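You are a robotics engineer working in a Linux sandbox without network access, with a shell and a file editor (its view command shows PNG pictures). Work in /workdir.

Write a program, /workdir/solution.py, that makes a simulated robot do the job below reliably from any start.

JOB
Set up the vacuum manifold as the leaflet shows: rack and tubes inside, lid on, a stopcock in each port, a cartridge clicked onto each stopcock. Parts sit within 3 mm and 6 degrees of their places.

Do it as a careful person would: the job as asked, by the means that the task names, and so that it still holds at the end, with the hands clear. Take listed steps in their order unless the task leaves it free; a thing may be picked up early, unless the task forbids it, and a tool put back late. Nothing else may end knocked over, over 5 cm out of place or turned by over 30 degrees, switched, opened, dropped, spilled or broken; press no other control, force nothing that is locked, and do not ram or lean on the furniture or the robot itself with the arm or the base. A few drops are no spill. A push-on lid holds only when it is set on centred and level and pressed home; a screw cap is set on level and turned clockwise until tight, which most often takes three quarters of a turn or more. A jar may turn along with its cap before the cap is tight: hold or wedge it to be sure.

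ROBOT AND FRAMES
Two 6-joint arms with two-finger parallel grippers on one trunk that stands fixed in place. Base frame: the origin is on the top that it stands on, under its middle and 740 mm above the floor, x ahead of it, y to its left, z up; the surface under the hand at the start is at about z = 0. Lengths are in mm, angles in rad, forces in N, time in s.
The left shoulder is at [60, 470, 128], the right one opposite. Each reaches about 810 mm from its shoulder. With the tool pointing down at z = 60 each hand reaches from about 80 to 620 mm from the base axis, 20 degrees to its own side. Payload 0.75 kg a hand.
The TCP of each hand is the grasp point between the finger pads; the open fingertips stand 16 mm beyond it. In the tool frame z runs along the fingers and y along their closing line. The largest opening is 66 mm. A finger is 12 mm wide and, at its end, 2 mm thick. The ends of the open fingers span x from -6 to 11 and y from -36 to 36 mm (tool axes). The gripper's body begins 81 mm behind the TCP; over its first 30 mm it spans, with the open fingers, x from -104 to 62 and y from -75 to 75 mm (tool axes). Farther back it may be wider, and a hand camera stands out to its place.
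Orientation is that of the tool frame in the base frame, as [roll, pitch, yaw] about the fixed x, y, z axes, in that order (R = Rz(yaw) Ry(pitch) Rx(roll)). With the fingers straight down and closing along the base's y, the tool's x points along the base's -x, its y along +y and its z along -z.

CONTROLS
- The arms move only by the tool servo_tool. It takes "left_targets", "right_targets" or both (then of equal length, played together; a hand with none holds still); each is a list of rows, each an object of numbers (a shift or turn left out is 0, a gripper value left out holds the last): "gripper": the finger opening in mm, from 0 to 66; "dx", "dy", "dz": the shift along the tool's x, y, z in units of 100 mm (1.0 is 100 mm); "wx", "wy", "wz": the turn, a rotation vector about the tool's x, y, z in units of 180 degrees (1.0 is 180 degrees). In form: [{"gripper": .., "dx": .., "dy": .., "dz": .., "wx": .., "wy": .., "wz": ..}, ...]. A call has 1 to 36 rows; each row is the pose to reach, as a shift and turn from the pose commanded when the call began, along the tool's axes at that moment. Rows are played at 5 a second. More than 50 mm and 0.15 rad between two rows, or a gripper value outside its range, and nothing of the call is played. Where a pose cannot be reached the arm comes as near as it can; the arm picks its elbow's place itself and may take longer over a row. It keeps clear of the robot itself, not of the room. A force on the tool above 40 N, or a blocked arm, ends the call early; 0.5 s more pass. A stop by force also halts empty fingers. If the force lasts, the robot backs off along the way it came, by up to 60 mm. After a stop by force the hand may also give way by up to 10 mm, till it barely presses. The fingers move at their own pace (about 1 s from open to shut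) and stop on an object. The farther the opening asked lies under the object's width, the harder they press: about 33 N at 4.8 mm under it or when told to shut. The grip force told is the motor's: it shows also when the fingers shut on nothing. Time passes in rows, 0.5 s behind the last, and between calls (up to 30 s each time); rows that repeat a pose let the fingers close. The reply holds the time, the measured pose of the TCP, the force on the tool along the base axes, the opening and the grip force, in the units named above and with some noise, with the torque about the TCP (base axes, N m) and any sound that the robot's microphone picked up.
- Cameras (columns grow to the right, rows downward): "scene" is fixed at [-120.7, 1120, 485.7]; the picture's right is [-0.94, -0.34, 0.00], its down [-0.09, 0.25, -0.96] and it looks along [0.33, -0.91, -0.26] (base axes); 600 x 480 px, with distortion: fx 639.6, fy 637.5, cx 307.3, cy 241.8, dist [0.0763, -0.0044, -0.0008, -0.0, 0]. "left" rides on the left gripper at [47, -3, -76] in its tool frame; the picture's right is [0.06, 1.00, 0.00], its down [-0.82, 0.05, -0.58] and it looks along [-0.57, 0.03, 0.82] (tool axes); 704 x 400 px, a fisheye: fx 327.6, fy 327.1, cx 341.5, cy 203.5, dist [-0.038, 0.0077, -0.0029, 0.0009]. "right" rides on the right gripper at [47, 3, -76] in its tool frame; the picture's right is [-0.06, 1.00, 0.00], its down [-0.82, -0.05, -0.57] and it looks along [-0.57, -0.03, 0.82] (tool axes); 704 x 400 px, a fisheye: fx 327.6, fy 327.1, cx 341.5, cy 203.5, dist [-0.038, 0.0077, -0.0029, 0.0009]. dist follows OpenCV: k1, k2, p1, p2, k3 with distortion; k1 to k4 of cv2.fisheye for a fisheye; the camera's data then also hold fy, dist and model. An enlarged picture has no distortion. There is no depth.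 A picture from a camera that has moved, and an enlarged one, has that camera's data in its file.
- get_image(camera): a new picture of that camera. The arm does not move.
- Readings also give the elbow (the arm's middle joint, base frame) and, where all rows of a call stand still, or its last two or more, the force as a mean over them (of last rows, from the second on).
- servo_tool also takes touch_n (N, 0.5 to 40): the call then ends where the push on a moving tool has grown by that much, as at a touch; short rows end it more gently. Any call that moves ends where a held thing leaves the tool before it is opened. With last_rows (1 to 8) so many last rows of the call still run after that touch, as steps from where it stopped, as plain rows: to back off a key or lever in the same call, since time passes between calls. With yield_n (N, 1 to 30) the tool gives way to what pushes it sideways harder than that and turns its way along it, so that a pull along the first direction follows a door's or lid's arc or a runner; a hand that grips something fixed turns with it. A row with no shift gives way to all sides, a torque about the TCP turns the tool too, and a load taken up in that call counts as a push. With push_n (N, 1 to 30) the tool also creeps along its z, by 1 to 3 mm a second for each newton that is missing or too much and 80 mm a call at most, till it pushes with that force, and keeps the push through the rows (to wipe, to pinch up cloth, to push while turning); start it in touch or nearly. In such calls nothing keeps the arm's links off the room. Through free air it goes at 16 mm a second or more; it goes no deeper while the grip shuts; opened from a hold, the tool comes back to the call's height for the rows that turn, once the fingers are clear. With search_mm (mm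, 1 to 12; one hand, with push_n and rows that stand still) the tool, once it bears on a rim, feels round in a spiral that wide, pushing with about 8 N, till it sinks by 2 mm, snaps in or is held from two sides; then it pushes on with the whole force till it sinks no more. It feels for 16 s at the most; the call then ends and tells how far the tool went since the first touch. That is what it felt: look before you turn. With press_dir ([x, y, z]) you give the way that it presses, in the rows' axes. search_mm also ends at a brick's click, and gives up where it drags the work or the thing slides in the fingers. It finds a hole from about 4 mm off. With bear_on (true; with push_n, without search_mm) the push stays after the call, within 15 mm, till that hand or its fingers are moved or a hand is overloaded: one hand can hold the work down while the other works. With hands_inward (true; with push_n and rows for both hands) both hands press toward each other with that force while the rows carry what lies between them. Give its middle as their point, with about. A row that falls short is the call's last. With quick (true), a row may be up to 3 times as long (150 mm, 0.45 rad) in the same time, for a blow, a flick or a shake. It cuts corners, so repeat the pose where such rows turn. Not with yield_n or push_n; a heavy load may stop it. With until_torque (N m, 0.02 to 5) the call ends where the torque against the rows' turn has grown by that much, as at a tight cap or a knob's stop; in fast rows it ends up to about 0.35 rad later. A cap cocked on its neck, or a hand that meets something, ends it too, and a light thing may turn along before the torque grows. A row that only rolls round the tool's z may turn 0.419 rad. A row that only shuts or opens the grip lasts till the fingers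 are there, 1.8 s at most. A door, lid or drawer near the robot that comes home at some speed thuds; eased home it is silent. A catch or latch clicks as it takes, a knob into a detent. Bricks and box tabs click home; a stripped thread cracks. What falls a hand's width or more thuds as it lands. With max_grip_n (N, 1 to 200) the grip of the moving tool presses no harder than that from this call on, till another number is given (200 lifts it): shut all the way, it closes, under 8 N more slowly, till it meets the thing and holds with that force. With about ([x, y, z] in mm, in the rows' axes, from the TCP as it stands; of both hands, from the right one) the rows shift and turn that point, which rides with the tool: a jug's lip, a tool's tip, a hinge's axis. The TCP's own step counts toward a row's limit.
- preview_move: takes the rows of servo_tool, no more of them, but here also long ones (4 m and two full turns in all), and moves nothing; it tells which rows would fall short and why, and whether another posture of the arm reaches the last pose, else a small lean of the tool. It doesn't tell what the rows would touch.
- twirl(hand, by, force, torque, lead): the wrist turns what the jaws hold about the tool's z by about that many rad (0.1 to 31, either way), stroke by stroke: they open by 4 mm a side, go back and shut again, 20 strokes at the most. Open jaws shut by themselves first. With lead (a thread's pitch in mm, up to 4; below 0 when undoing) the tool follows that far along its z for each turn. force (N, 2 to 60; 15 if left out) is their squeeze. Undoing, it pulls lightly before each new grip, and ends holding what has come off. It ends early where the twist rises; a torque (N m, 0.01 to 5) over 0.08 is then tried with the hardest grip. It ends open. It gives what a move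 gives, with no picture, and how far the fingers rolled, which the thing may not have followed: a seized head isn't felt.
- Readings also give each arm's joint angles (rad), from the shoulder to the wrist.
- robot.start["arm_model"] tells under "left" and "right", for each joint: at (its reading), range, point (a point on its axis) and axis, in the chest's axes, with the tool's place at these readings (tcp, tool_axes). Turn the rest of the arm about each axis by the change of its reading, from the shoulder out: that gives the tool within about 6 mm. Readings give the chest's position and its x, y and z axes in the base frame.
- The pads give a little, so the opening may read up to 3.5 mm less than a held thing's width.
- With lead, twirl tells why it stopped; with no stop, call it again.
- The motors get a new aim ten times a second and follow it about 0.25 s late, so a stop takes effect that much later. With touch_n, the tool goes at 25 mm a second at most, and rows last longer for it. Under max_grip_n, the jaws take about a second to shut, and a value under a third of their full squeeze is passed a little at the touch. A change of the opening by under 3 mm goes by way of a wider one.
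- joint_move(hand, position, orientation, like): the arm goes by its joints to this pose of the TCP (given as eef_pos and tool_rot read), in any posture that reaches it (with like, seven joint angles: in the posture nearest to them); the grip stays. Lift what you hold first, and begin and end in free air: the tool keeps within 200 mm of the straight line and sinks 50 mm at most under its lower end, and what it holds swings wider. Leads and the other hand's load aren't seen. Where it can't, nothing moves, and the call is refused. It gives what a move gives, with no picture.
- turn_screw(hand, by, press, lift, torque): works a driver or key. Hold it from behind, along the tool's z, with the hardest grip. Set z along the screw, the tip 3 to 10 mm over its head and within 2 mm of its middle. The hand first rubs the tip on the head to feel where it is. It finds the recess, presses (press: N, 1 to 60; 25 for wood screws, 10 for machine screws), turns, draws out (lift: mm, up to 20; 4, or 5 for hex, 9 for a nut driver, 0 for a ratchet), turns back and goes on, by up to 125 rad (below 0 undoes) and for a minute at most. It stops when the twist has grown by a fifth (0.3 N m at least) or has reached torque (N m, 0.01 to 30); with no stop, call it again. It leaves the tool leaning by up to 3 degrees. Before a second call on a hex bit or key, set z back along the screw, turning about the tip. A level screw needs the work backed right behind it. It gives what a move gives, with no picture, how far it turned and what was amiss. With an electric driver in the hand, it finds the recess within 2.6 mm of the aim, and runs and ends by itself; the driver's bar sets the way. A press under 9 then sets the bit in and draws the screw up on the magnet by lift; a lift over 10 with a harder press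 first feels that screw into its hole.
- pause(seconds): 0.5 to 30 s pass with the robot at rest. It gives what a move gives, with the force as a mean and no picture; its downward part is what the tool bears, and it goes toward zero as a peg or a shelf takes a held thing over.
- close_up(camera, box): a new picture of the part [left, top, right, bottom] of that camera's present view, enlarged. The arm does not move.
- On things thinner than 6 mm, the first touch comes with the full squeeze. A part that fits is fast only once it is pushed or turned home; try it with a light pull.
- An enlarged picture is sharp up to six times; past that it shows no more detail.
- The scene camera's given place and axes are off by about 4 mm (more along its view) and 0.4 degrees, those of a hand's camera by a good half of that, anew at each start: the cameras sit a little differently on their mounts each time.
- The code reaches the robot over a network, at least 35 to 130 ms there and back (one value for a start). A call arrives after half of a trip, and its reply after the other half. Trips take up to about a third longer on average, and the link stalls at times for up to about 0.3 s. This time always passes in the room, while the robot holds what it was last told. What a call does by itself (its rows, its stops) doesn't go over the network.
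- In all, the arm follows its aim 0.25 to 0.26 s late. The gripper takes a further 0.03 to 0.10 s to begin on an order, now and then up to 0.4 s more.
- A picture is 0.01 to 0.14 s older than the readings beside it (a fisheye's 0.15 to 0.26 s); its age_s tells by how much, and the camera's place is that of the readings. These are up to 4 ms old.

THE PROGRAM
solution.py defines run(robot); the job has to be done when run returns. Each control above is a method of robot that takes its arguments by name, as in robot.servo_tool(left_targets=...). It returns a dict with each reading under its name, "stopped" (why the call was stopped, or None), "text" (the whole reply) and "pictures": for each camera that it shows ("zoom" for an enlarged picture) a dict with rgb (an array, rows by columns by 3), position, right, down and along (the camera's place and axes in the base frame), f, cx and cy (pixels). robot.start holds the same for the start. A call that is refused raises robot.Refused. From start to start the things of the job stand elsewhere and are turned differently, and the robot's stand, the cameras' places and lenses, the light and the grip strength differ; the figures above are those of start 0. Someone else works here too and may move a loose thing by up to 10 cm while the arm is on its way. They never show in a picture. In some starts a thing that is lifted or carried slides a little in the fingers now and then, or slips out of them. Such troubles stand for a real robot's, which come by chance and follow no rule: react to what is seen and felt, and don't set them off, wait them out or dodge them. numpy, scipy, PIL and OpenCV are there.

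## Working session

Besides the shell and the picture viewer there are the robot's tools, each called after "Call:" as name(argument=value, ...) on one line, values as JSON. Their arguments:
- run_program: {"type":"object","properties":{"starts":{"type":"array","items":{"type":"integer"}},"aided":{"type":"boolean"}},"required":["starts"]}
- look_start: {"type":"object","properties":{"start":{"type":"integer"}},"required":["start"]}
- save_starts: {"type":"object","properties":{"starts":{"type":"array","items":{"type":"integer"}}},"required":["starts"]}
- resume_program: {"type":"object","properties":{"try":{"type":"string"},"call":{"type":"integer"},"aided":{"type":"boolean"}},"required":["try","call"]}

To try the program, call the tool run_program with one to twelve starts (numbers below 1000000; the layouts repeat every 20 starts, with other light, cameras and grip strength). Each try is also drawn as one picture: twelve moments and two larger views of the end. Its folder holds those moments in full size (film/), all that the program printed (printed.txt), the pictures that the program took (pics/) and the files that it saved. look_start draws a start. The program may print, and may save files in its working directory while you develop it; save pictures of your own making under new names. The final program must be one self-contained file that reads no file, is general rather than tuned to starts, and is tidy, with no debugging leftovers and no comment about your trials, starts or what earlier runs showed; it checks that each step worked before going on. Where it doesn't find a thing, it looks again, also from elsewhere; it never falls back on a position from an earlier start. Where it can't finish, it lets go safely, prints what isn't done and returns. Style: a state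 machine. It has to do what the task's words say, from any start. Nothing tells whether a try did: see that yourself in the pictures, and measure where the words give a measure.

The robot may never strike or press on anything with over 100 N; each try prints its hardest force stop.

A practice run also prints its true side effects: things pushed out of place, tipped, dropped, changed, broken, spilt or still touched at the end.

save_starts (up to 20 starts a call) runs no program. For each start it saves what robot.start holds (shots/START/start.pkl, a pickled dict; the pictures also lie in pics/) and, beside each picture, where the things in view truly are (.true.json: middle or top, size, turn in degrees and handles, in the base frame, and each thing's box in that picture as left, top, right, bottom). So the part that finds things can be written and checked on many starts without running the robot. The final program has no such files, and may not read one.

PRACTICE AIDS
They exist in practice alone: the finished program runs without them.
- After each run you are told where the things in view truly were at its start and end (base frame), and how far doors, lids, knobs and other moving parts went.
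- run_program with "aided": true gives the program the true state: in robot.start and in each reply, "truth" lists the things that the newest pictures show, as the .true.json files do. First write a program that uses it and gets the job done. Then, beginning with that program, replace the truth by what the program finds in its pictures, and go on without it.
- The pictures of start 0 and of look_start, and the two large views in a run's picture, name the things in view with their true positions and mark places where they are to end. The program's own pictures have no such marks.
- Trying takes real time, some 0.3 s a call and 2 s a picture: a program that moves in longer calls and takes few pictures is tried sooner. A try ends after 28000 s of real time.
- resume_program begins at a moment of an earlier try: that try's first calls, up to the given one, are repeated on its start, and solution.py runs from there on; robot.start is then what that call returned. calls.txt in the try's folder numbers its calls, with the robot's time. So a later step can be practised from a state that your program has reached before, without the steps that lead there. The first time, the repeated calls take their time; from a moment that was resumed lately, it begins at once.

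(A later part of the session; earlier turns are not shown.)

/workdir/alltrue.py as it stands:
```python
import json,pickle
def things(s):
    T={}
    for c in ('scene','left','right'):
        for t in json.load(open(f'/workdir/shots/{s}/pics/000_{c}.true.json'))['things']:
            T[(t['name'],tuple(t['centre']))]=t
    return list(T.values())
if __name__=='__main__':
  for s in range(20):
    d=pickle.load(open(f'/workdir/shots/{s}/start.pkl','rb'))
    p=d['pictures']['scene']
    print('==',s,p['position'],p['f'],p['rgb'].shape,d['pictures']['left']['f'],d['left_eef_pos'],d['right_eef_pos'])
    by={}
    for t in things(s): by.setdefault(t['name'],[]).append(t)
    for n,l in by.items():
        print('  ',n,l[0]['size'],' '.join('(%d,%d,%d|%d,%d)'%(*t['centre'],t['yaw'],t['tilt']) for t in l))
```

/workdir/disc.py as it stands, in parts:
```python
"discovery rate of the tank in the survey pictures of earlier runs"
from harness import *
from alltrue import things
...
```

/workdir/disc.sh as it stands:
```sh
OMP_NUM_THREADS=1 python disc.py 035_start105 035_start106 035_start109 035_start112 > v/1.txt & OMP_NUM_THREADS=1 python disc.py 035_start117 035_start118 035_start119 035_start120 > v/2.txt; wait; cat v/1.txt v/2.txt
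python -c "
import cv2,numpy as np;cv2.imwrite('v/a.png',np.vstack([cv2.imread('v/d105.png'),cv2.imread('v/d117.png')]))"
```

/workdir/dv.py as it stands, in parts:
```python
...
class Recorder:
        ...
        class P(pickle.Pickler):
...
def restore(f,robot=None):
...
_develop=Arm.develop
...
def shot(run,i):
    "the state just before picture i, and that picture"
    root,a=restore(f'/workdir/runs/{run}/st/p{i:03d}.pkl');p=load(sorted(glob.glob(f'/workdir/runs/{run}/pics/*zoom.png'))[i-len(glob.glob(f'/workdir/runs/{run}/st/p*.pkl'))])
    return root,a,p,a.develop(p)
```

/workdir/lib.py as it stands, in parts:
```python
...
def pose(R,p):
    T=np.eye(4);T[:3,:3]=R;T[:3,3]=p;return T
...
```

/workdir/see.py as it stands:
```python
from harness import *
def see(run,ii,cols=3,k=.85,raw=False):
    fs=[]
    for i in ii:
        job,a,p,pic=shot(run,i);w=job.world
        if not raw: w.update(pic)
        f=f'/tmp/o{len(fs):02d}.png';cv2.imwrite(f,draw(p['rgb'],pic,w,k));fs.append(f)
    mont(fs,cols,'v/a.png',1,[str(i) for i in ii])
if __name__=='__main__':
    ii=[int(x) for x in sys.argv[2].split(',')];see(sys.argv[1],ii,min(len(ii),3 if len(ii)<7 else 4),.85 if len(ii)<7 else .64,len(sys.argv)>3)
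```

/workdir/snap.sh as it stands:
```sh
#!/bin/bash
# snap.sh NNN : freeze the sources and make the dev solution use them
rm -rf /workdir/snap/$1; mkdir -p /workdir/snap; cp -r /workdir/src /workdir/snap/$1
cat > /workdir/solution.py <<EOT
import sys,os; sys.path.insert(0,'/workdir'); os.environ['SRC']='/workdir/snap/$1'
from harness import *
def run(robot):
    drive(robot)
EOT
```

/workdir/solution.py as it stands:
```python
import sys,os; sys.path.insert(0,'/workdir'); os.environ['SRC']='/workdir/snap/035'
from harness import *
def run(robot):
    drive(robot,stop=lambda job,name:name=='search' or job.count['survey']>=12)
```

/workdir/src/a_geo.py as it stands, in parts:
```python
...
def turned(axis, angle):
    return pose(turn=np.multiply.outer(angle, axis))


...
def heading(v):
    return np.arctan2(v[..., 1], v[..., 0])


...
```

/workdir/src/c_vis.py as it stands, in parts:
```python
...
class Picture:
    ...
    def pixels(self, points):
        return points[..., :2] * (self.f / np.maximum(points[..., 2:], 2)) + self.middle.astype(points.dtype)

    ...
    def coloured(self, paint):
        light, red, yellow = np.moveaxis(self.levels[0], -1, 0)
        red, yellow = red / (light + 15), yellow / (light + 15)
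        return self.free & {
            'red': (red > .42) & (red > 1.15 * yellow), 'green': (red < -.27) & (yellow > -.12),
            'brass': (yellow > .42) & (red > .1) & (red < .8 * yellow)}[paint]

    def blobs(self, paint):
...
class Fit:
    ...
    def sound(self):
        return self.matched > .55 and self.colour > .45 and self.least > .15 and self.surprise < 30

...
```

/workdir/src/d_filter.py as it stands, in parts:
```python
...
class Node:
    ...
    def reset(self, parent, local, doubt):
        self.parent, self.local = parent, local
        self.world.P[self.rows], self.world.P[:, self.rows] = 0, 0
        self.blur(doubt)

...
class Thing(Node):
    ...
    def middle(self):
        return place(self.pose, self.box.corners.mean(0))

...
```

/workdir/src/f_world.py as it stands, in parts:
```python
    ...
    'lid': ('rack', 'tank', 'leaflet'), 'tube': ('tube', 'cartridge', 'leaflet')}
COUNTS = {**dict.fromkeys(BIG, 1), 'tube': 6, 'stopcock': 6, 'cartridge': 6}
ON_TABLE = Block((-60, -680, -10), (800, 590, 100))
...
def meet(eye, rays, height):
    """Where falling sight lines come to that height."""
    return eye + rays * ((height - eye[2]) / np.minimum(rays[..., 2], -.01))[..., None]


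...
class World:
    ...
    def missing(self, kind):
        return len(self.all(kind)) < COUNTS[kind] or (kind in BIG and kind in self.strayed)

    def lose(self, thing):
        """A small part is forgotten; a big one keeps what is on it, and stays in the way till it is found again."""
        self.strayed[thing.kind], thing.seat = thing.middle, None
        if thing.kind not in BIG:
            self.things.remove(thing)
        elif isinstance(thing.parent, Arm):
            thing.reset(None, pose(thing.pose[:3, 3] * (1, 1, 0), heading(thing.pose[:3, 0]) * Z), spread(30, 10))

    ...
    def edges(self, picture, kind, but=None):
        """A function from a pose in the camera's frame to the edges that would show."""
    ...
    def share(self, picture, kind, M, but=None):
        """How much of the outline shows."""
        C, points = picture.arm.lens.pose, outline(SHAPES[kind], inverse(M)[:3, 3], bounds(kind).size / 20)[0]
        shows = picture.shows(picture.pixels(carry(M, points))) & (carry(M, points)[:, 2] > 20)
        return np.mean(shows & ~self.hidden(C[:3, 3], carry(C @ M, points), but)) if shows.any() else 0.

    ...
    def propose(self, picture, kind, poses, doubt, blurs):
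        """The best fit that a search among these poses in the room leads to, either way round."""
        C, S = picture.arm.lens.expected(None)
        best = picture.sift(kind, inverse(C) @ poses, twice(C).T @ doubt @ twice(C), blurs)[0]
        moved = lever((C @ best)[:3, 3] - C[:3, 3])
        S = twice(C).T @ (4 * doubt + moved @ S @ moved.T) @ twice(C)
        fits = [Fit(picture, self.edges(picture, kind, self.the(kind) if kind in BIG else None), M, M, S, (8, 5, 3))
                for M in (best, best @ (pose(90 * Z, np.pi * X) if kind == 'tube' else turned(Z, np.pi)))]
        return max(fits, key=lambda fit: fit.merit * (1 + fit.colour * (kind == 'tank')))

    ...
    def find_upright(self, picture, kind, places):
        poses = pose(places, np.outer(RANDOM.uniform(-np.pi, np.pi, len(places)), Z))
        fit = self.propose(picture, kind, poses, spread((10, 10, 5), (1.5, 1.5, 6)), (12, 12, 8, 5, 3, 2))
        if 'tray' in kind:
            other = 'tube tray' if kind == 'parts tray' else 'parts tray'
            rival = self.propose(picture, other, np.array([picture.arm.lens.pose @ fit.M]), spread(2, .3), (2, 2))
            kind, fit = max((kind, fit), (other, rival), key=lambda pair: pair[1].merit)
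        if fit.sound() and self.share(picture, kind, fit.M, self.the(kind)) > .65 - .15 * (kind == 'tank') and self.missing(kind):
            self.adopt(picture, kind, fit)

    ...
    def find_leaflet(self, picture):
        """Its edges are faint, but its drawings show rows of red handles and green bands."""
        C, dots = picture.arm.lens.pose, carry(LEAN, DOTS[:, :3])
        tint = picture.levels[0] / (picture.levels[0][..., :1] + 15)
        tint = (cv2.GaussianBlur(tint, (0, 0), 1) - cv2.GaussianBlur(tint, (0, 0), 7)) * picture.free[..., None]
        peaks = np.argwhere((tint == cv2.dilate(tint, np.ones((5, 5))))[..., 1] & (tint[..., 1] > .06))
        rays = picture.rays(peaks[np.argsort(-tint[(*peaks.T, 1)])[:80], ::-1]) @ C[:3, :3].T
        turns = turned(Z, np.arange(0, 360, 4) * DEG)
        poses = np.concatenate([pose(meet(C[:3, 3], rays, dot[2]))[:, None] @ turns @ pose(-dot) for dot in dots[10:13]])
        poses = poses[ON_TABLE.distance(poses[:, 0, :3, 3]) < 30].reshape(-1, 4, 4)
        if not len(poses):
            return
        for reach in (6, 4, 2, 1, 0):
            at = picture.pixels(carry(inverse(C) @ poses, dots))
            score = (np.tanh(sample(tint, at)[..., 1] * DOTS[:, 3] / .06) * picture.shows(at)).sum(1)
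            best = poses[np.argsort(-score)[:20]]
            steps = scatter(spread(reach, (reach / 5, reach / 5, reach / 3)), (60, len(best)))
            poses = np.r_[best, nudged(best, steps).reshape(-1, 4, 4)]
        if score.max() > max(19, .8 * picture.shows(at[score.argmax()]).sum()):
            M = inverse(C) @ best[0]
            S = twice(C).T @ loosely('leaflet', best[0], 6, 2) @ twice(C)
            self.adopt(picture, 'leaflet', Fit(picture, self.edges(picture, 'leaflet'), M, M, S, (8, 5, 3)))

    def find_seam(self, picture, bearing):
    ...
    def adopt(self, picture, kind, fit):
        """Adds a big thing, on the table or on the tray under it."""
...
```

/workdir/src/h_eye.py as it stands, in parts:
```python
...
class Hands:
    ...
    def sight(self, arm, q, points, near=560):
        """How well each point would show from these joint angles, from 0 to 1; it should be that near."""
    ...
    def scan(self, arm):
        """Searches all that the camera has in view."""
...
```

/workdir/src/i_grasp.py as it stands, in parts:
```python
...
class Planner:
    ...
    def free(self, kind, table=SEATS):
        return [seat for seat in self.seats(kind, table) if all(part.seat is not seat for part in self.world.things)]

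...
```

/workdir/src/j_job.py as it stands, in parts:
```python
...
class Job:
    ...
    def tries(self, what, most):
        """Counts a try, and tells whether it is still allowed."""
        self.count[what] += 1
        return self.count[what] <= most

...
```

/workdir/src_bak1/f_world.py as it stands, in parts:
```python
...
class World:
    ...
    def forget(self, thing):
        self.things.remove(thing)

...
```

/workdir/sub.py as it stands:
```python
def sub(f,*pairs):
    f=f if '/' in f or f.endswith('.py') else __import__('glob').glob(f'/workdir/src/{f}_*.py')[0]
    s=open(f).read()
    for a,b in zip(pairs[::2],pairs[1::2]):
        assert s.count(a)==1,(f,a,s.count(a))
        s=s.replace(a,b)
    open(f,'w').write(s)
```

View /workdir/v/a.png

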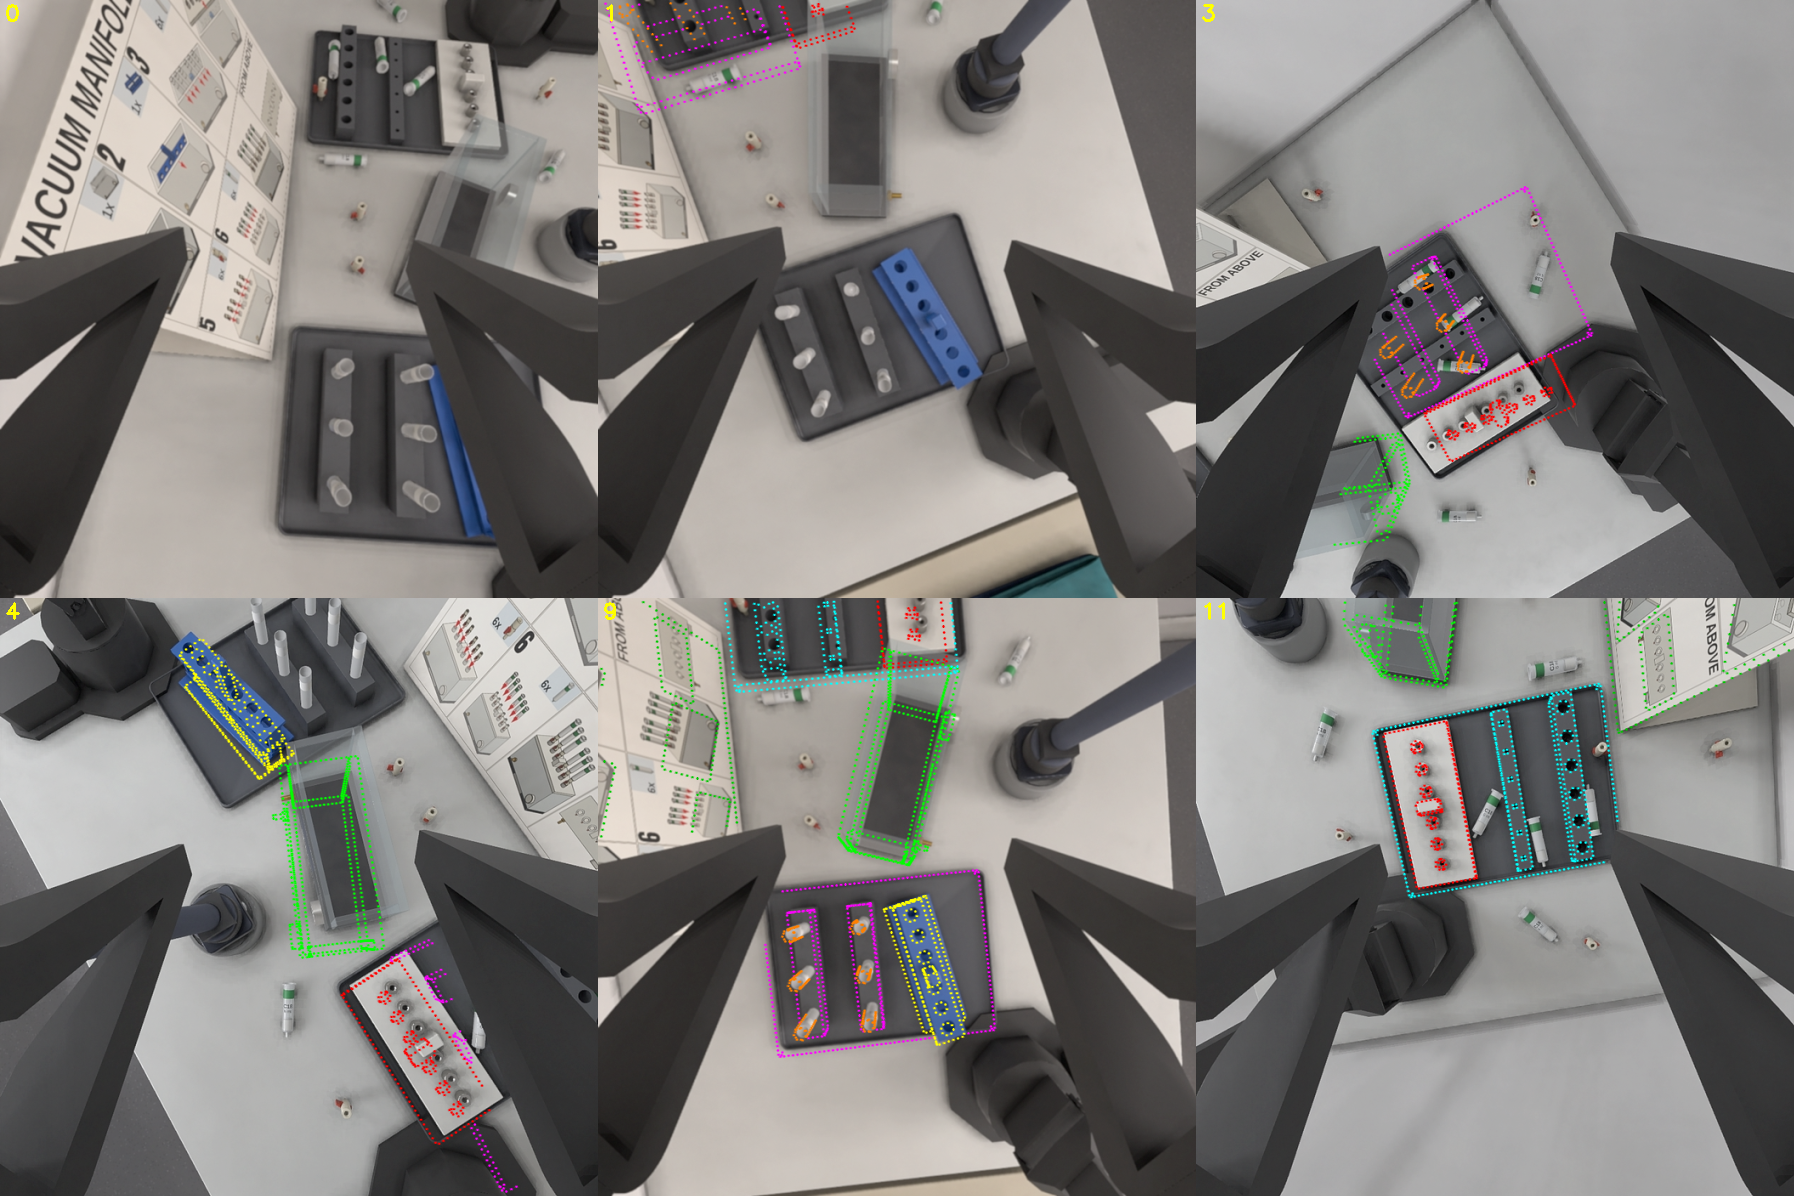

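```bash
cd /workdir && python - <<'E'
import glob,re,collections
for f in sorted(glob.glob('runs/03[1-5]_*/log.txt')):
    t=open(f).read().split('FOUND')[0];n=re.findall(r'NEW:(\w+) ?(\d\d)',t)
    c=collections.defaultdict(list)
    for k,v in n:c[k].append(int(v))
    print(f[5:17],t.count(' survey '),' '.join(f'{k}{v}' for k,v in sorted(c.items())))
E
```

```text
031_start80/ 0 
032_start100 8 
032_start101 9 
032_start102 12 
032_start103 7 
032_start104 8 
032_start105 26 
032_start107 10 
032_start108 8 
033_start106 9 leafl[64] lid[91] parts[83] rack[93] tank[79] tube[86]
033_start109 26 leafl[69] lid[90] parts[84] rack[88] tube[73]
033_start110 9 leafl[69] lid[90] parts[87] rack[87] tank[95] tube[92]
033_start111 8 leafl[69] lid[90] parts[81] rack[80] tank[93] tube[69]
033_start112 8 leafl[66] lid[82] parts[86] rack[86] tank[89] tube[68]
033_start113 9 leafl[68] lid[89] parts[86] rack[95] tank[87] tube[80]
033_start114 9 leafl[75] lid[91] parts[80] rack[87] tank[84] tube[87]
033_start115 9 leafl[65] lid[91] parts[82] rack[97] tank[81] tube[90]
034_start116 9 leafl[75] lid[83] parts[86] rack[92] tank[76] tube[82]
034_start117 10 leafl[65] lid[89] parts[88] rack[89] tank[76] tube[92]
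034_start118 9 leafl[64] lid[69] parts[76] rack[92] tank[85] tube[76]
034_start119 12 leafl[56] lid[90] parts[84] rack[96] tank[75] tube[83]
034_start120 8 leafl[59] lid[87] parts[75] rack[84] tank[59] tube[75]
034_start121 26 leafl[70] lid[90] parts[61, 74] rack[92] tank[94] tube[75]
034_start122 8 leafl[67] lid[88] parts[87] rack[94] tank[59] tube[81]
034_start123 10 leafl[70] lid[90] parts[83] rack[93] tank[84] tube[87]
035_start105 11 leafl[71] lid[56] parts[57] rack[88] tank[67] tube[84]
035_start106 11 leafl[76] lid[89] parts[82] rack[98] tank[87] tube[86]
035_start109 12 leafl[14] lid[88] parts[69] rack[88] tube[85]
035_start112 9 leafl[63] lid[87] parts[89] rack[89] tank[71] tube[74]
035_start117 10 leafl[68] lid[89] parts[72] rack[92] tank[90] tube[85]
035_start118 12 leafl[71] lid[62, 83] parts[83] rack[91] tank[73, 77] tube[64, 74]
035_start119 10 leafl[76] lid[92] parts[75] rack[93] tank[81] tube[82]
035_start120 9 leafl[70] lid[87] parts[71] rack[92] tank[70] tube[88]
```

```bash
cd /workdir && grep -v TEXT runs/035_start105/log.txt; grep -v TEXT runs/035_start109/log.txt; python see.py 035_start105 0,1,2,3,5,10; cp v/a.png v/b.png;  python see.py 035_start109 1,3,4,7,10,11
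```

```text
c0 p0 5s begin 
c4 p0 8s survey finge*+9 NEW:parts57
c6 p1 16s survey finge*+10 pT+7 NEW:tube 84 NEW:rack88 NEW:tank67
c9 p2 27s survey finge*+7 pT+6 NEW:lid56
c12 p3 39s survey finge*+10 rack+9 tank+7 tT+9 NEW:leafl71
c15 p4 50s survey rack+9 tank+7 tT+7
c18 p5 55s survey lid+7 tank+9 pT+7 tT+8 leafl+7
c20 p6 66s survey rack+8 tT+7
c23 p7 78s survey lid-4(c0.4l0.3s0) pT+6 tank+8
c26 p8 83s survey rack+9 tank+9 tT+6 lid+8
c28 p9 95s survey pT+8 tT+7 tank+9 rack-5(c0.4l0.5s0) leafl+8
c31 p10 105s survey pT-5(c0.5l0.4s0) lid+6
c0 p0 6s begin 
c4 p0 9s survey finge*+10 NEW:parts69 NEW:lid88
c6 p1 13s survey finge*+9 lid+6 pT+6 NEW:tube 85 NEW:rack88 NEW:leafl14
c8 p2 23s survey finge*+10 pT+9 lid-5(c0.5l0.4s1) tT+8 rack+9
c11 p3 33s survey lid+7 pT+7
c14 p4 44s survey finge*+10 rack+9 tT+8
c17 p5 56s survey pT+7 lid+9 tT+6
c20 p6 60s survey lid+9 rack+8 pT+8
c22 p7 70s survey rack+9 tT+9
c25 p8 73s survey rack+9 tT+9 pT+8
c27 p9 85s survey lid+9 pT+7
c30 p10 95s survey rack+9 tT+8 pT+8 leafl-1(c0.1l0.0s2)
c33 p11 106s survey pT-5(c0.5l0.3s1)
```

View /workdir/v/b.png

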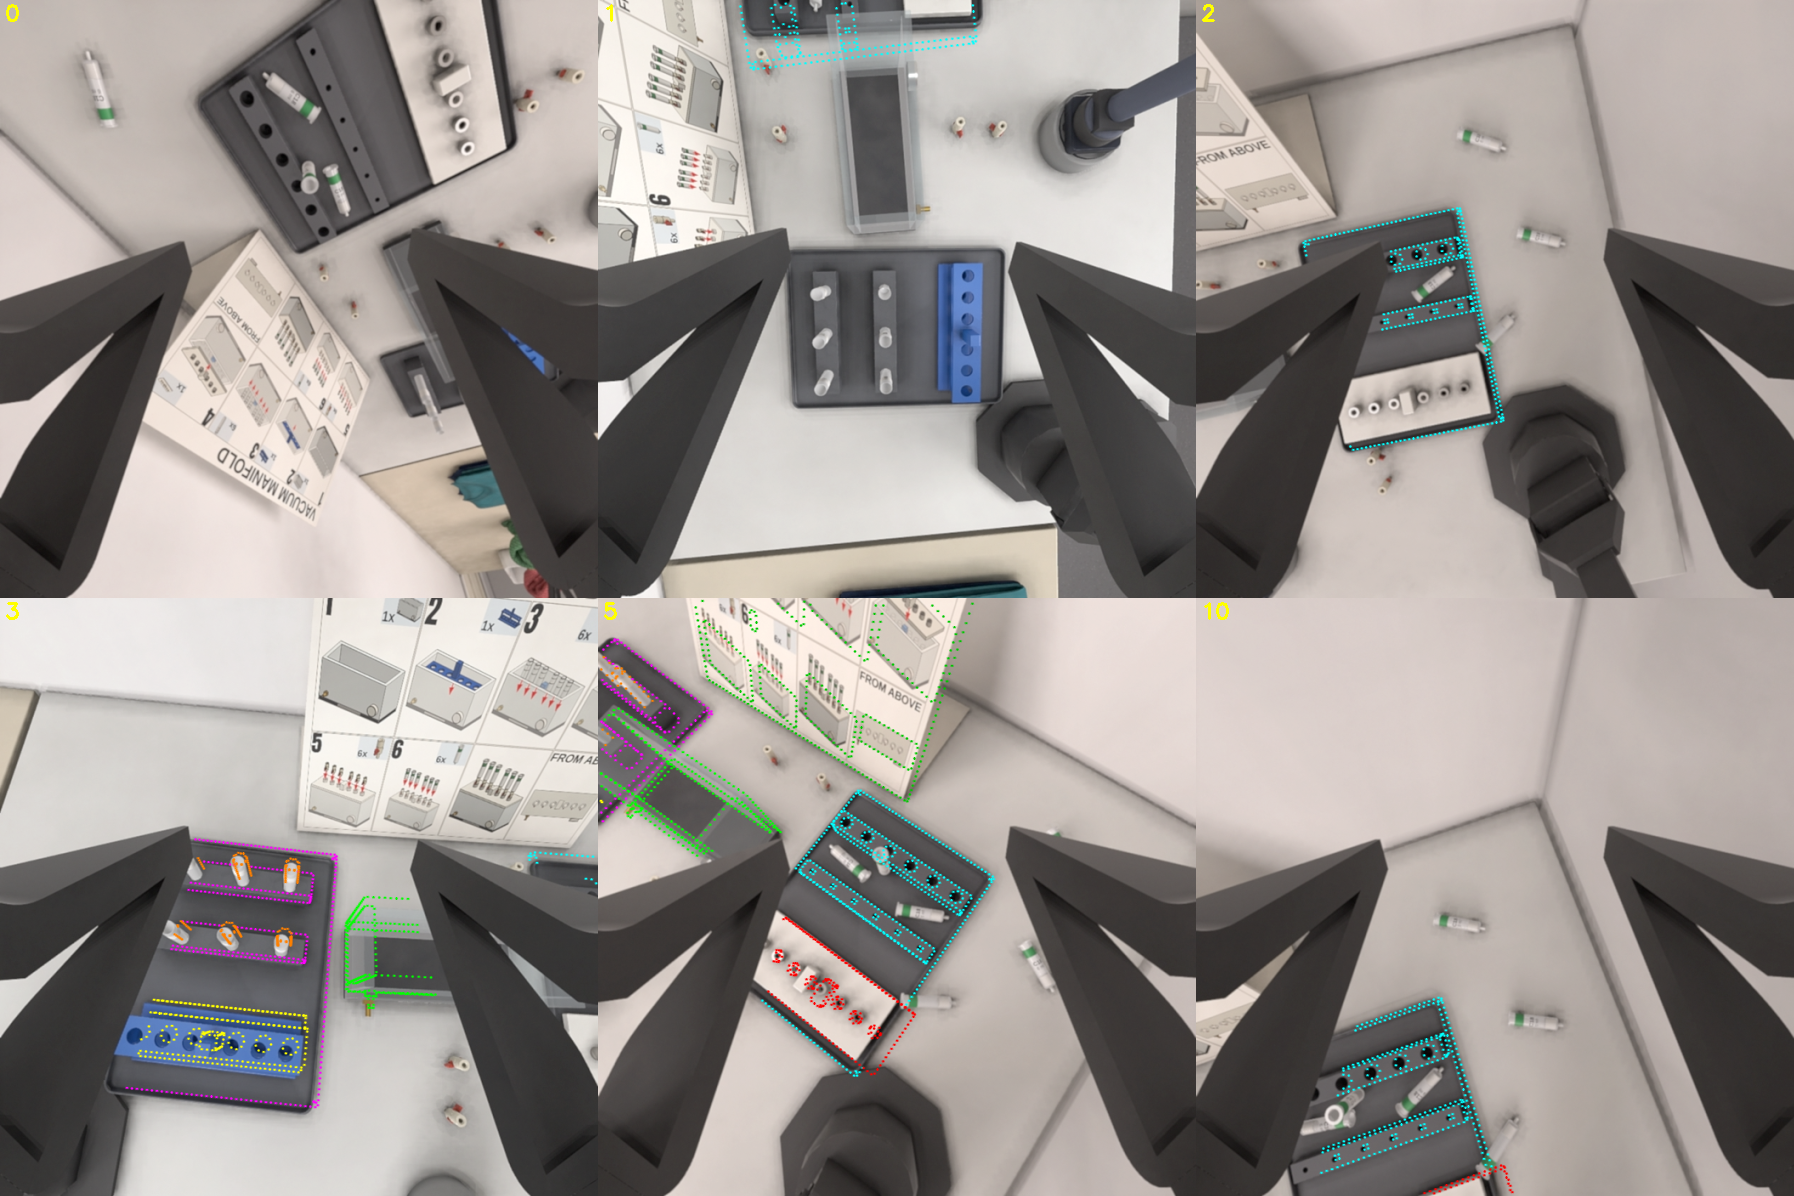

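View /workdir/v/a.png

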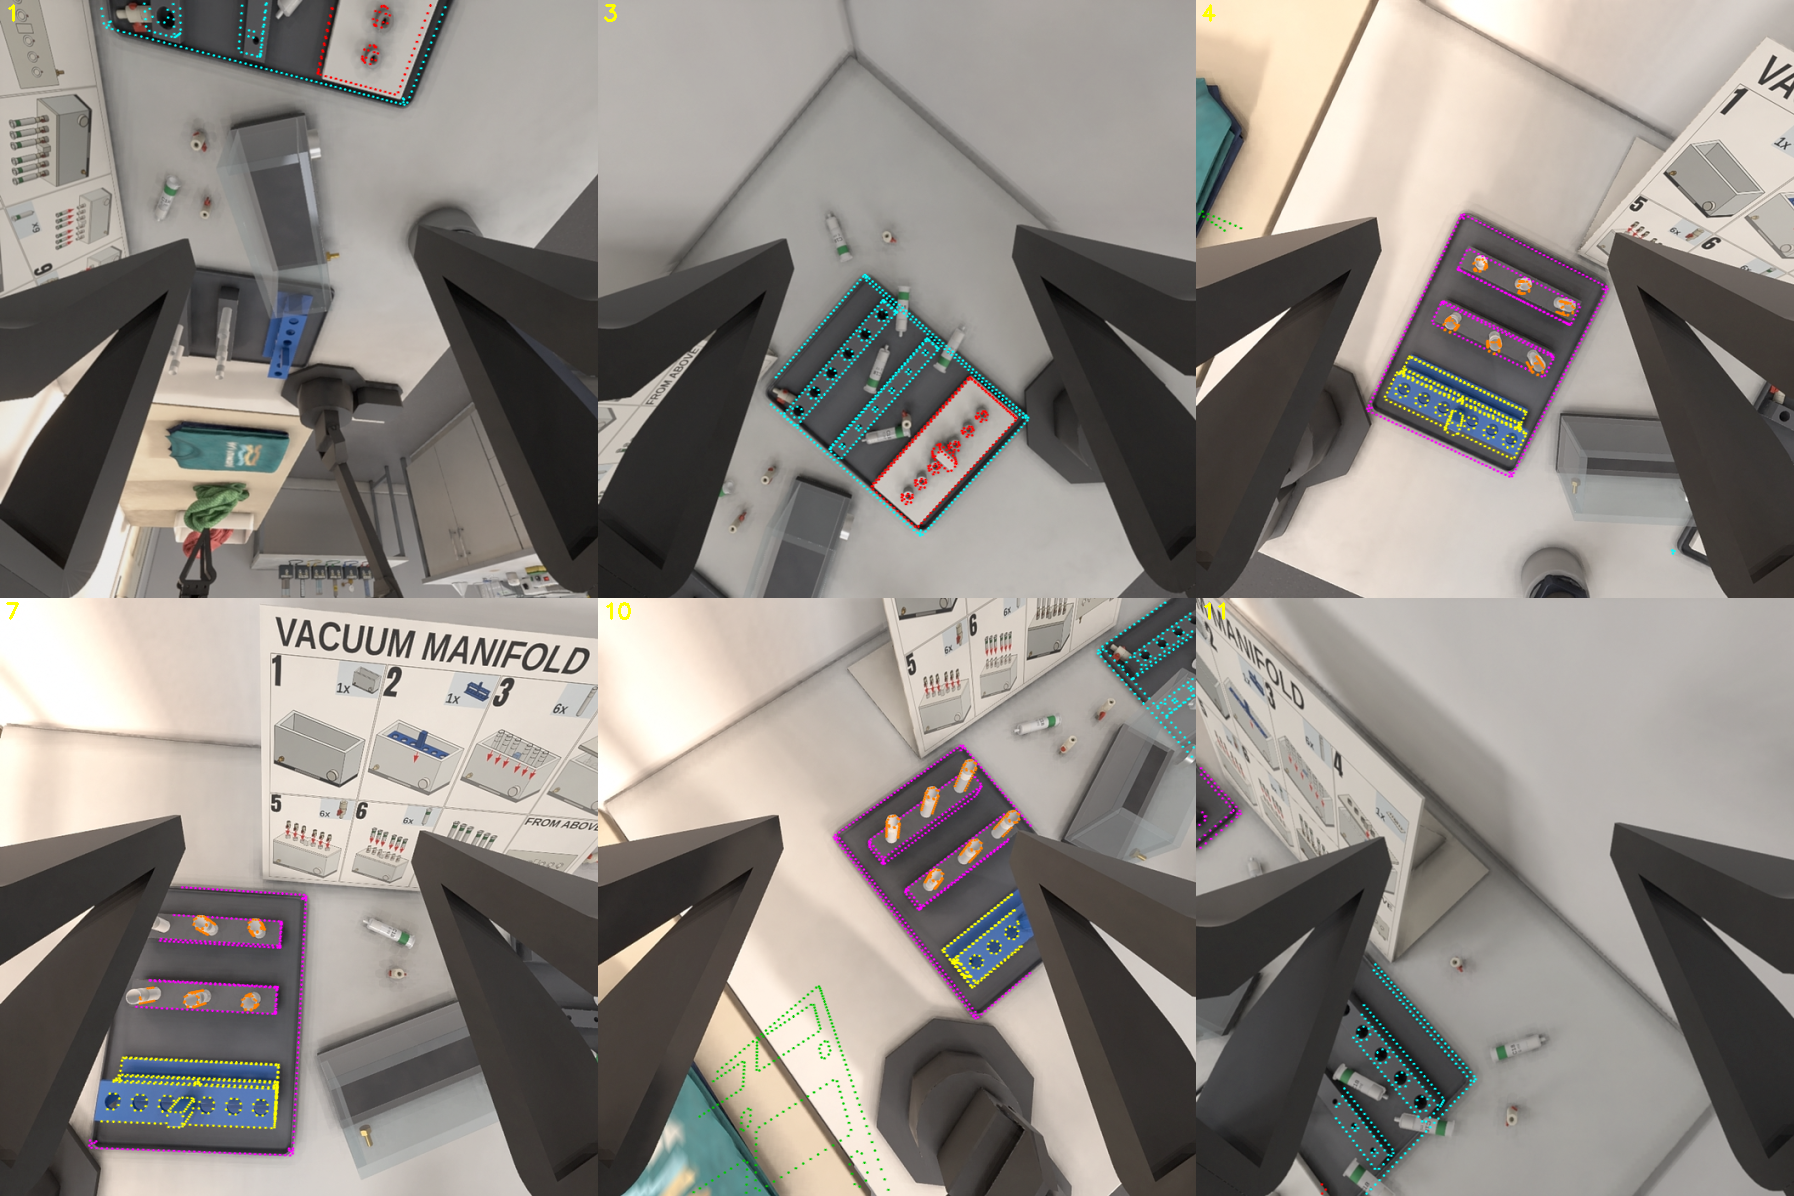

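```bash
cd /workdir && python - <<'E'
from sub import sub
sub('c',"""        return self.free & {
            'red': (red > .42) & (red > 1.15 * yellow), 'green': (red < -.27) & (yellow > -.12),
            'brass': (yellow > .42) & (red > .1) & (red < .8 * yellow)}[paint]
""","""        return self.free & {'red': (red > .42) & (red > 1.15 * yellow), 'green': (red < -.27) & (yellow > -.12)}[paint]

    def specks(self, channel, least, most):
        \"\"\"How each pixel's colour differs from those round it, and sight lines to the highest peaks in that channel.\"\"\"
        colour = self.levels[0] / (self.levels[0][..., :1] + 15)
        tint = (cv2.GaussianBlur(colour, (0, 0), 1) - cv2.GaussianBlur(colour, (0, 0), 7)) * self.free[..., None]
        height = tint[..., channel]
        peaks = np.argwhere((height == cv2.dilate(height, np.ones((5, 5)))) & (height > least) & (colour[..., channel] > least))
        return tint, self.rays(peaks[np.argsort(-height[tuple(peaks.T)])[:most], ::-1])
""")
sub('f','''        tint = picture.levels[0] / (picture.levels[0][..., :1] + 15)
        tint = (cv2.GaussianBlur(tint, (0, 0), 1) - cv2.GaussianBlur(tint, (0, 0), 7)) * picture.free[..., None]
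        peaks = np.argwhere((tint == cv2.dilate(tint, np.ones((5, 5))))[..., 1] & (tint[..., 1] > .06))
        rays = picture.rays(peaks[np.argsort(-tint[(*peaks.T, 1)])[:80], ::-1]) @ C[:3, :3].T
        turns = turned(Z, np.arange(0, 360, 4) * DEG)
''','''        tint, rays = picture.specks(1, .06, 80)
        rays, turns = rays @ C[:3, :3].T, turned(Z, np.arange(0, 360, 4) * DEG)
''',
'''            self.adopt(picture, 'leaflet', Fit(picture, self.edges(picture, 'leaflet'), M, M, S, (8, 5, 3)))
''','''            fit = Fit(picture, self.edges(picture, 'leaflet'), M, M, S, (8, 5, 3))
            if fit.matched > .45:
                self.adopt(picture, 'leaflet', fit)
''',
'''COUNTS = {''','''ALIKE = {  # other poses in which a thing looks much the same
    'tube': [pose(90 * Z, np.pi * X)], 'tube tray': [turned(Z, np.pi)], 'parts tray': [turned(Z, np.pi)],
    'rack': pose([30 * X, -30 * X]), 'lid': pose([30 * X, -30 * X]), 'tank': []}
NOZZLE = np.array([-86, -55, 30])  # on the tank
COUNTS = {''',
'''(best, best @ (pose(90 * Z, np.pi * X) if kind == 'tube' else turned(Z, np.pi)))]
        return max(fits, key=lambda fit: fit.merit * (1 + fit.colour * (kind == 'tank')))''','''best @ np.array([np.eye(4), *ALIKE[kind]])]
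        return max(fits, key=lambda fit: fit.merit)''',
'''leads to, either way round."""''','''leads to."""''',
'''        poses = pose(places, np.outer(RANDOM.uniform(-np.pi, np.pi, len(places)), Z))
''','''        poses = pose(places, np.outer(RANDOM.uniform(-np.pi, np.pi, len(places)), Z))
        if kind == 'tank':  # its brass nozzle is a yellow speck, even through the glass
            C, rays = picture.arm.lens.pose, picture.specks(2, .05, 25)[1]
            if not len(rays):
                return
            poses[:, :3, 3] = meet(C[:3, 3], RANDOM.choice(rays, len(poses)) @ C[:3, :3].T, NOZZLE[2])
            poses = poses @ pose(-NOZZLE)
''',
'''        if fit.sound() and self.share(picture, kind, fit.M, self.the(kind)) > .65 - .15 * (kind == 'tank') and self.missing(kind):
''','''        share = self.share(picture, kind, fit.M, self.the(kind))
        if fit.sound() and fit.matched > .68 and share > (.5 if kind == 'tank' else .65) and self.missing(kind):
''')
E
bash disc.sh
```

```text
035_start105 1+ 5+
035_start117 1+ 4+ 7+Traceback (most recent call last):
  File "/workdir/disc.py", line 30, in <module>
    u=pic.pixels(place(M,NOZZLE)).astype(int);im=pp['rgb'][...,::-1].copy();im2=im.copy();im2[pic.coloured('brass')]=(255,0,255)
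                                                                                              ~~~~~~~~~~~~^^^^^^^^^
  File "/workdir/src/c_vis.py", line 68, in coloured
    return self.free & {'red': (red > .42) & (red > 1.15 * yellow), 'green': (red < -.27) & (yellow > -.12)}[paint]
                       ~~~~~~~~~~~~~~~~~~~~~~~~~~~~~~~~~~~~~~~~~~~~~~~~~~~~~~~~~~~~~~~~~~~~~~~~~~~~~~~~~~~~~^^^^^^^
KeyError: 'brass'
Traceback (most recent call last):
  File "/workdir/disc.py", line 30, in <module>
    u=pic.pixels(place(M,NOZZLE)).astype(int);im=pp['rgb'][...,::-1].copy();im2=im.copy();im2[pic.coloured('brass')]=(255,0,255)
                                                                                              ~~~~~~~~~~~~^^^^^^^^^
  File "/workdir/src/c_vis.py", line 68, in coloured
    return self.free & {'red': (red > .42) & (red > 1.15 * yellow), 'green': (red < -.27) & (yellow > -.12)}[paint]
                       ~~~~~~~~~~~~~~~~~~~~~~~~~~~~~~~~~~~~~~~~~~~~~~~~~~~~~~~~~~~~~~~~~~~~~~~~~~~~~~~~~~~~~^^^^^^^
KeyError: 'brass'
```

```bash
cd /workdir && python - <<'E'
from sub import sub
sub('disc.py',"im2[pic.coloured('brass')]=(255,0,255)","[cv2.circle(im2,tuple(map(int,q)),3,(255,0,255),1) for q in pic.pixels(pic.specks(2,.05,25)[1])]")
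E
bash disc.sh
```

```text
035_start105 1+ 5+
035_start106 0-[298,7 m0.31 c0.00 l0.05 sh0.98] 1-[18,1 m0.60 c0.15 l0.18 sh0.91] 3-[5,1 m0.66 c0.77 l0.44 sh1.00] 4+ 5+ 8+
035_start109 1+ 4+ 7+ 10+
035_start112 0-[344,73 m0.40 c0.00 l0.22 sh0.75] 1+ 3+ 6+
[np.int64(14), 12, 0]
035_start117 1+ 4+ 7+
035_start118 1-[53,7 m0.74 c0.41 l0.18 sh0.95] 4+ 8+ 9-[10,2 m0.68 c0.08 l0.25 sh1.00]
035_start119 1+ 4+
035_start120 1-[29,2 m0.62 c0.43 l0.33 sh0.98] 3+ 5+
[np.int64(11), 9, 0]
```

```bash
cd /workdir && python - <<'E'
from sub import sub
sub('d','''        self.world, self.parent, self.local = world, parent, local
''','''        self.world, self.parent, self.local, self.first = world, parent, local, (local, doubt)
''')
sub('f','''    def hidden(self, eye''','''    def forget(self):
        """What a false find has put into the filter cannot be taken out again, so all is to be found anew."""
        self.things, self.hints, self.strayed = [], [], {}
        for node in self.nodes:
            node.reset(node.parent, *node.first)

    def hidden(self, eye''')
sub('h','''        self.examined = []
''','''        self.examined, self.restarts = [], 0
''','''        self.unseen = np.exp(-((self.cells[:, 0] - 330) / 500) ** 2 - ((self.cells[:, 1] + 50) / 600) ** 2)
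''','''        self.likely = np.exp(-((self.cells[:, 0] - 330) / 500) ** 2 - ((self.cells[:, 1] + 50) / 600) ** 2)
        self.unseen = self.likely.copy()
''','''        for thing in self.world.things:
            if thing.kind in BIG and thing.misses > 1 and not (thing.seat or self.world.missing(thing.kind)):
                self.lose(thing)
''','''        for thing in self.world.things:
            if thing.kind in BIG and thing.misses > 1 and not (thing.seat or self.world.missing(thing.kind)):
                self.lose(thing)
        if self.world.strayed and self.world.clutter > LOW and self.restarts < 2:
            self.world.forget()
            self.unseen, self.restarts = self.likely.copy(), self.restarts + 1
''',"distance = 520 if self.world.clutter > 200 else RANDOM.uniform(330, 480)","distance = RANDOM.uniform(*(480, 520) if self.world.clutter > LOW else (330, 480))",
"""        self.unseen *= 1 - .8 * self.sight(arm, arm.q, self.cells)
""","""        self.unseen += .002 * self.likely - .8 * self.unseen * self.sight(arm, arm.q, self.cells)
""")
sub('f','''        self.clutter = 300  # things not yet found may be as high as this
''','''        self.clutter = HIGH
''','''WALLS = {''','''HIGH, LOW = 300, 110  # how high things not yet found may be: at first, and once the big ones are known
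WALLS = {''')
sub('j','''        if self.world.clutter > 110:
''','''        if self.world.clutter > LOW:
''','''self.tries('survey', 25 if any(map(self.world.missing, BIG)) else 18 * unsure)''','''self.tries(('first survey', self.hands.restarts), 40 if any(map(self.world.missing, BIG)) else 18 * unsure)''',
'self.world.clutter = 110','self.world.clutter = LOW','self.world.clutter == 110','self.world.clutter == LOW')
E
cat > disc2.py <<'E'
"replays the survey pictures of a run through the present finder"
from harness import *
for run in sys.argv[1:]:
    job=None;print(run)
    for p in range(len(glob.glob(f'runs/{run}/st/p*.pkl'))):
        j,a,pp,pic=shot(run,p)
        if job is None:
            class R: start=restore(f'runs/{run}/st/c0000.pkl')[0]
            job=restore(f'runs/{run}/st/c0000.pkl')[0]
            for n in job.world.nodes: n.first=(n.local,job.world.P[n.rows,n.rows].copy())
            job.hands.restarts=0;job.hands.likely=job.hands.unseen.copy()
        arm=[x for x in job.arms if x.side==a.side][0];arm.gap=a.gap
        arm.close_up=lambda *x:_develop(arm,pp)
        class N: notes=[]
        Recorder.me=N;job.hands.scan(arm);del Recorder.me
        print('  ',p,' '.join(N.notes),'RESTART'*job.hands.restarts)
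    print('  ',[(t.kind,*t.middle[:2].round().astype(int).tolist(),int(heading(t.pose[:3,0])/DEG)) for t in job.world.things if t.kind in BIG],{k:[int(x) for x in v] for k,v in job.world.seams.items()})
E
sed -i 's/^from harness import \*/from harness import *\nfrom dv import _develop/' disc2.py
OMP_NUM_THREADS=1 python disc2.py 035_start105 035_start106 035_start109 035_start112 > v/1.txt & OMP_NUM_THREADS=1 python disc2.py 035_start117 035_start118 035_start119 035_start120 > v/2.txt; wait; cat v/1.txt v/2.txt
```

```text
035_start105
   0 finge*+9 NEW:parts68 
   1 finge*+10 pT+7 NEW:tube 85 NEW:rack88 NEW:tank80 
   2 finge*+7 pT+6 
   3 finge*+10 rack+9 tank+7 tT+9 NEW:leafl71 
   4 rack+9 tank+7 tT+7 pT+7 
   5 tank+9 pT+7 tT+8 leafl+7 NEW:lid89 
   6 rack+9 tT+7 
   7 lid+6 pT+6 tank+8 
   8 rack+8 tank+9 tT+6 lid+9 
   9 pT+8 tT+7 tank+9 rack-5(c0.4l0.5s0) leafl+8 
   10 pT-5(c0.5l0.4s0) lid+8 
   [('parts tray', 293, -280, 0), ('tube tray', 275, 268, -2), ('rack', 179, 273, -92), ('tank', 276, 9, -89), ('leaflet', 557, -12, -88), ('lid', 192, -279, -89)] {0: [690, 690, 692, 690, 692, 690, 692], -90: [631, 631]}
035_start106
   0 finge*+10 NEW:parts82 NEW:lid86 NEW:leafl75 
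   1 finge*+7 pT+7 lid+9 leafl+7 NEW:tube 87 NEW:rack98 
   2 finge*+9 lid+9 pT+8 
   3 finge*+8 rack+10 pT+8 tT+7 lid+9 leafl+7 NEW:tank80 
   4 tank+9 lid+9 pT+8 leafl+8 
   5 tank+9 rack+9 tT+9 pT+8 leafl+8 
   6 lid+7 pT+8 tank+9 
   7 lid+7 pT+6 
   8 tank+8 rack+9 tT+8 lid+10 leafl+8 
   9 tT+7 rack+6 leafl+7 
   10 rack+9 tT+9 lid-5(c0.5l0.4s0) 
   [('parts tray', 397, -330, 0), ('lid', 329, -334, 92), ('leaflet', 659, -54, -90), ('tube tray', 401, 217, 0), ('rack', 305, 217, -89), ('tank', 487, -45, 100)] {0: [796, 798, 794, 792, 796, 796], -90: [687, 687, 685]}
035_start109
   0 finge*+10 NEW:parts73 
   1 finge*+9 pT+9 NEW:tube 85 NEW:rack93 NEW:tank75 
   2 finge*+10 pT+9 tank+9 tT+8 rack+9 NEW:leafl73 
   3 pT+7 tank+8 NEW:lid73 
   4 finge*+10 rack+9 tank+9 tT+8 
   5 pT+7 tank+8 lid+9 tT+6 leafl+7 
   6 lid+9 rack+8 pT+8 tank+9 
   7 rack+9 tank+8 tT+9 leafl+6 
   8 rack+9 tank+9 tT+9 pT+8 leafl+8 
   9 lid+9 tank+8 pT+7 
   10 tank+9 rack+9 tT+8 pT+9 leafl+8 
   11 pT-5(c0.5l0.4s0) leafl+7 
   [('parts tray', 288, -282, 0), ('tube tray', 291, 259, 0), ('rack', 195, 260, -89), ('tank', 235, -12, -67), ('leaflet', 551, -8, -90), ('lid', 187, -280, -90)] {0: [686, 692, 686, 692, 694, 684], -90: [637, 635, 639]}
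035_start112
   0 finge*+10 NEW:parts89 NEW:lid80 NEW:tank85 
   1 finge*+10 tank+7 lid+9 pT+7 NEW:tube 75 NEW:rack89 NEW:leafl73 
   2 finge*+6 rack+8 tT+8 leafl+8 
   3 finge*+10 lid+9 tank+8 pT+7 
   4 pT+6 lid+9 
   5 pT+8 lid+8 tank+6 tT+7 leafl+6 
   6 lid+7 tank+8 rack+9 pT+9 tT+8 leafl+7 
   7 leafl+7 
   8  
   [('parts tray', 342, -330, 0), ('lid', 241, -330, 90), ('tank', 287, -44, 15), ('tube tray', 273, 192, 5), ('rack', 177, 186, 95), ('leaflet', 593, 29, -89)] {0: [746, 746, 740, 736], -90: [687, 689]}
035_start117
   0 finge*+10 NEW:parts71 NEW:lid90 NEW:leafl68 
   1 finge*+10 lid+9 pT+9 leafl+8 NEW:tube 85 NEW:rack86 NEW:tank89 
   2 finge*+9 rack+9 tT+9 leafl+7 
   3 finge*+10 lid+9 pT+7 
   4 tank+8 rack+10 pT+9 tT+6 lid+6 leafl+7 
   5 rack+9 lid+6 tank+9 tT+7 
   6 pT+7 tank+9 
   7 lid+9 tank+8 pT+8 rack+6 leafl+7 
   8 pT-5(c0.5l0.3s1) leafl+6 
   9 pT+7 tank+7 leafl+7 
   [('parts tray', 293, -284, 0), ('lid', 192, -283, 89), ('leaflet', 560, -22, -90), ('tube tray', 294, 266, 0), ('rack', 198, 267, -90), ('tank', 302, 13, -86)] {0: [696, 690, 692, 694, 692], -90: [639, 639, 643]}
035_start118
   0 finge*+9 NEW:leafl64 
   1 finge*+9 NEW:tube 82 NEW:rack91 NEW:tank83 
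   2 finge*+9 tank+7 leafl+6 NEW:parts91 
   3 finge*+10 pT+7 tank+10 NEW:lid86 
   4 tank+8 lid+9 rack+9 tT+7 leafl+7 
   5 lid+9 pT+8 tank+8 rack+6 tT+8 leafl+7 
   6 tT+8 
   7 tT+6 leafl+7 
   8 lid+8 tank+8 pT+8 
   9 tank+7 rack+9 tT+7 pT+8 lid+8 leafl+7 
   10  
   11 lid+9 pT+8 tank+8 
   [('leaflet', 511, -14, -90), ('tube tray', 247, 269, 0), ('rack', 179, 280, -78), ('tank', 183, 6, -109), ('parts tray', 246, -281, 0), ('lid', 145, -281, 89)] {0: [646, 646, 644, 644, 644, 646, 644], -90: [633, 637, 635, 641, 639]}
035_start119
   0 finge*+10 NEW:parts75 NEW:lid92 NEW:leafl75 
   1 finge*+8 lid+9 pT+8 NEW:tube 82 NEW:rack92 NEW:tank80 
   2 finge*+9 pT+8 lid+9 tank+7 leafl+8 
   3 finge*+8 rack+9 tT+8 tank+8 
   4 rack+8 tank+9 lid+9 pT+9 tT+7 leafl+7 
   5 tT+7 leafl+7 
   6 pT+8 
   7 rack+10 tT+8 tank+8 
   8 pT+7 lid+10 
   9 tT+6 tank+7 rack+7 leafl+8 
   [('parts tray', 341, -284, 0), ('lid', 240, -282, -90), ('leaflet', 604, -8, -90), ('tube tray', 270, 268, -2), ('rack', 174, 273, -92), ('tank', 213, 10, 165)] {0: [744, 742, 738, 744], -90: [641, 639]}
035_start120
   0 finge*+10 NEW:parts83 NEW:leafl71 
   1 finge*+10 pT-5(c0.5l0.4s4) leafl+6 NEW:tube 89 NEW:rack93 NEW:tank71 
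   2 finge*+10 pT+8 tank+8 NEW:lid89 
   3 finge*+8 rack+10 tank+9 pT+8 tT+9 lid+9 leafl+7 
   4 lid+8 pT+9 tank+9 rack+8 tT-5(c0.5l0.4s0) 
   5 tank+8 rack+8 tT+7 pT+8 lid+9 
   6 pT+6 leafl+7 tank+7 
   7 pT+6 leafl+8 
   8 lid+9 pT+8 tank+9 
   [('parts tray', 302, -279, 0), ('leaflet', 563, 15, -89), ('tube tray', 269, 275, -2), ('rack', 173, 280, -92), ('tank', 284, 14, -86), ('lid', 201, -280, 90)] {0: [700, 692, 690, 694, 696, 698], -90: [635, 633]}
```

```bash
cd /workdir && OMP_NUM_THREADS=1 python dry.py v 0 && ./snap.sh 036
```

```text
0 OK 13 Rl2 Tl3 Tl3 Tl2 Tl2 Tl2 Tl2 Lr3 sr8 Sr3 Sr3 Sl3 Sr3 Sl3 cr19 cr11 cr9 cr9 cr8 cr7
```

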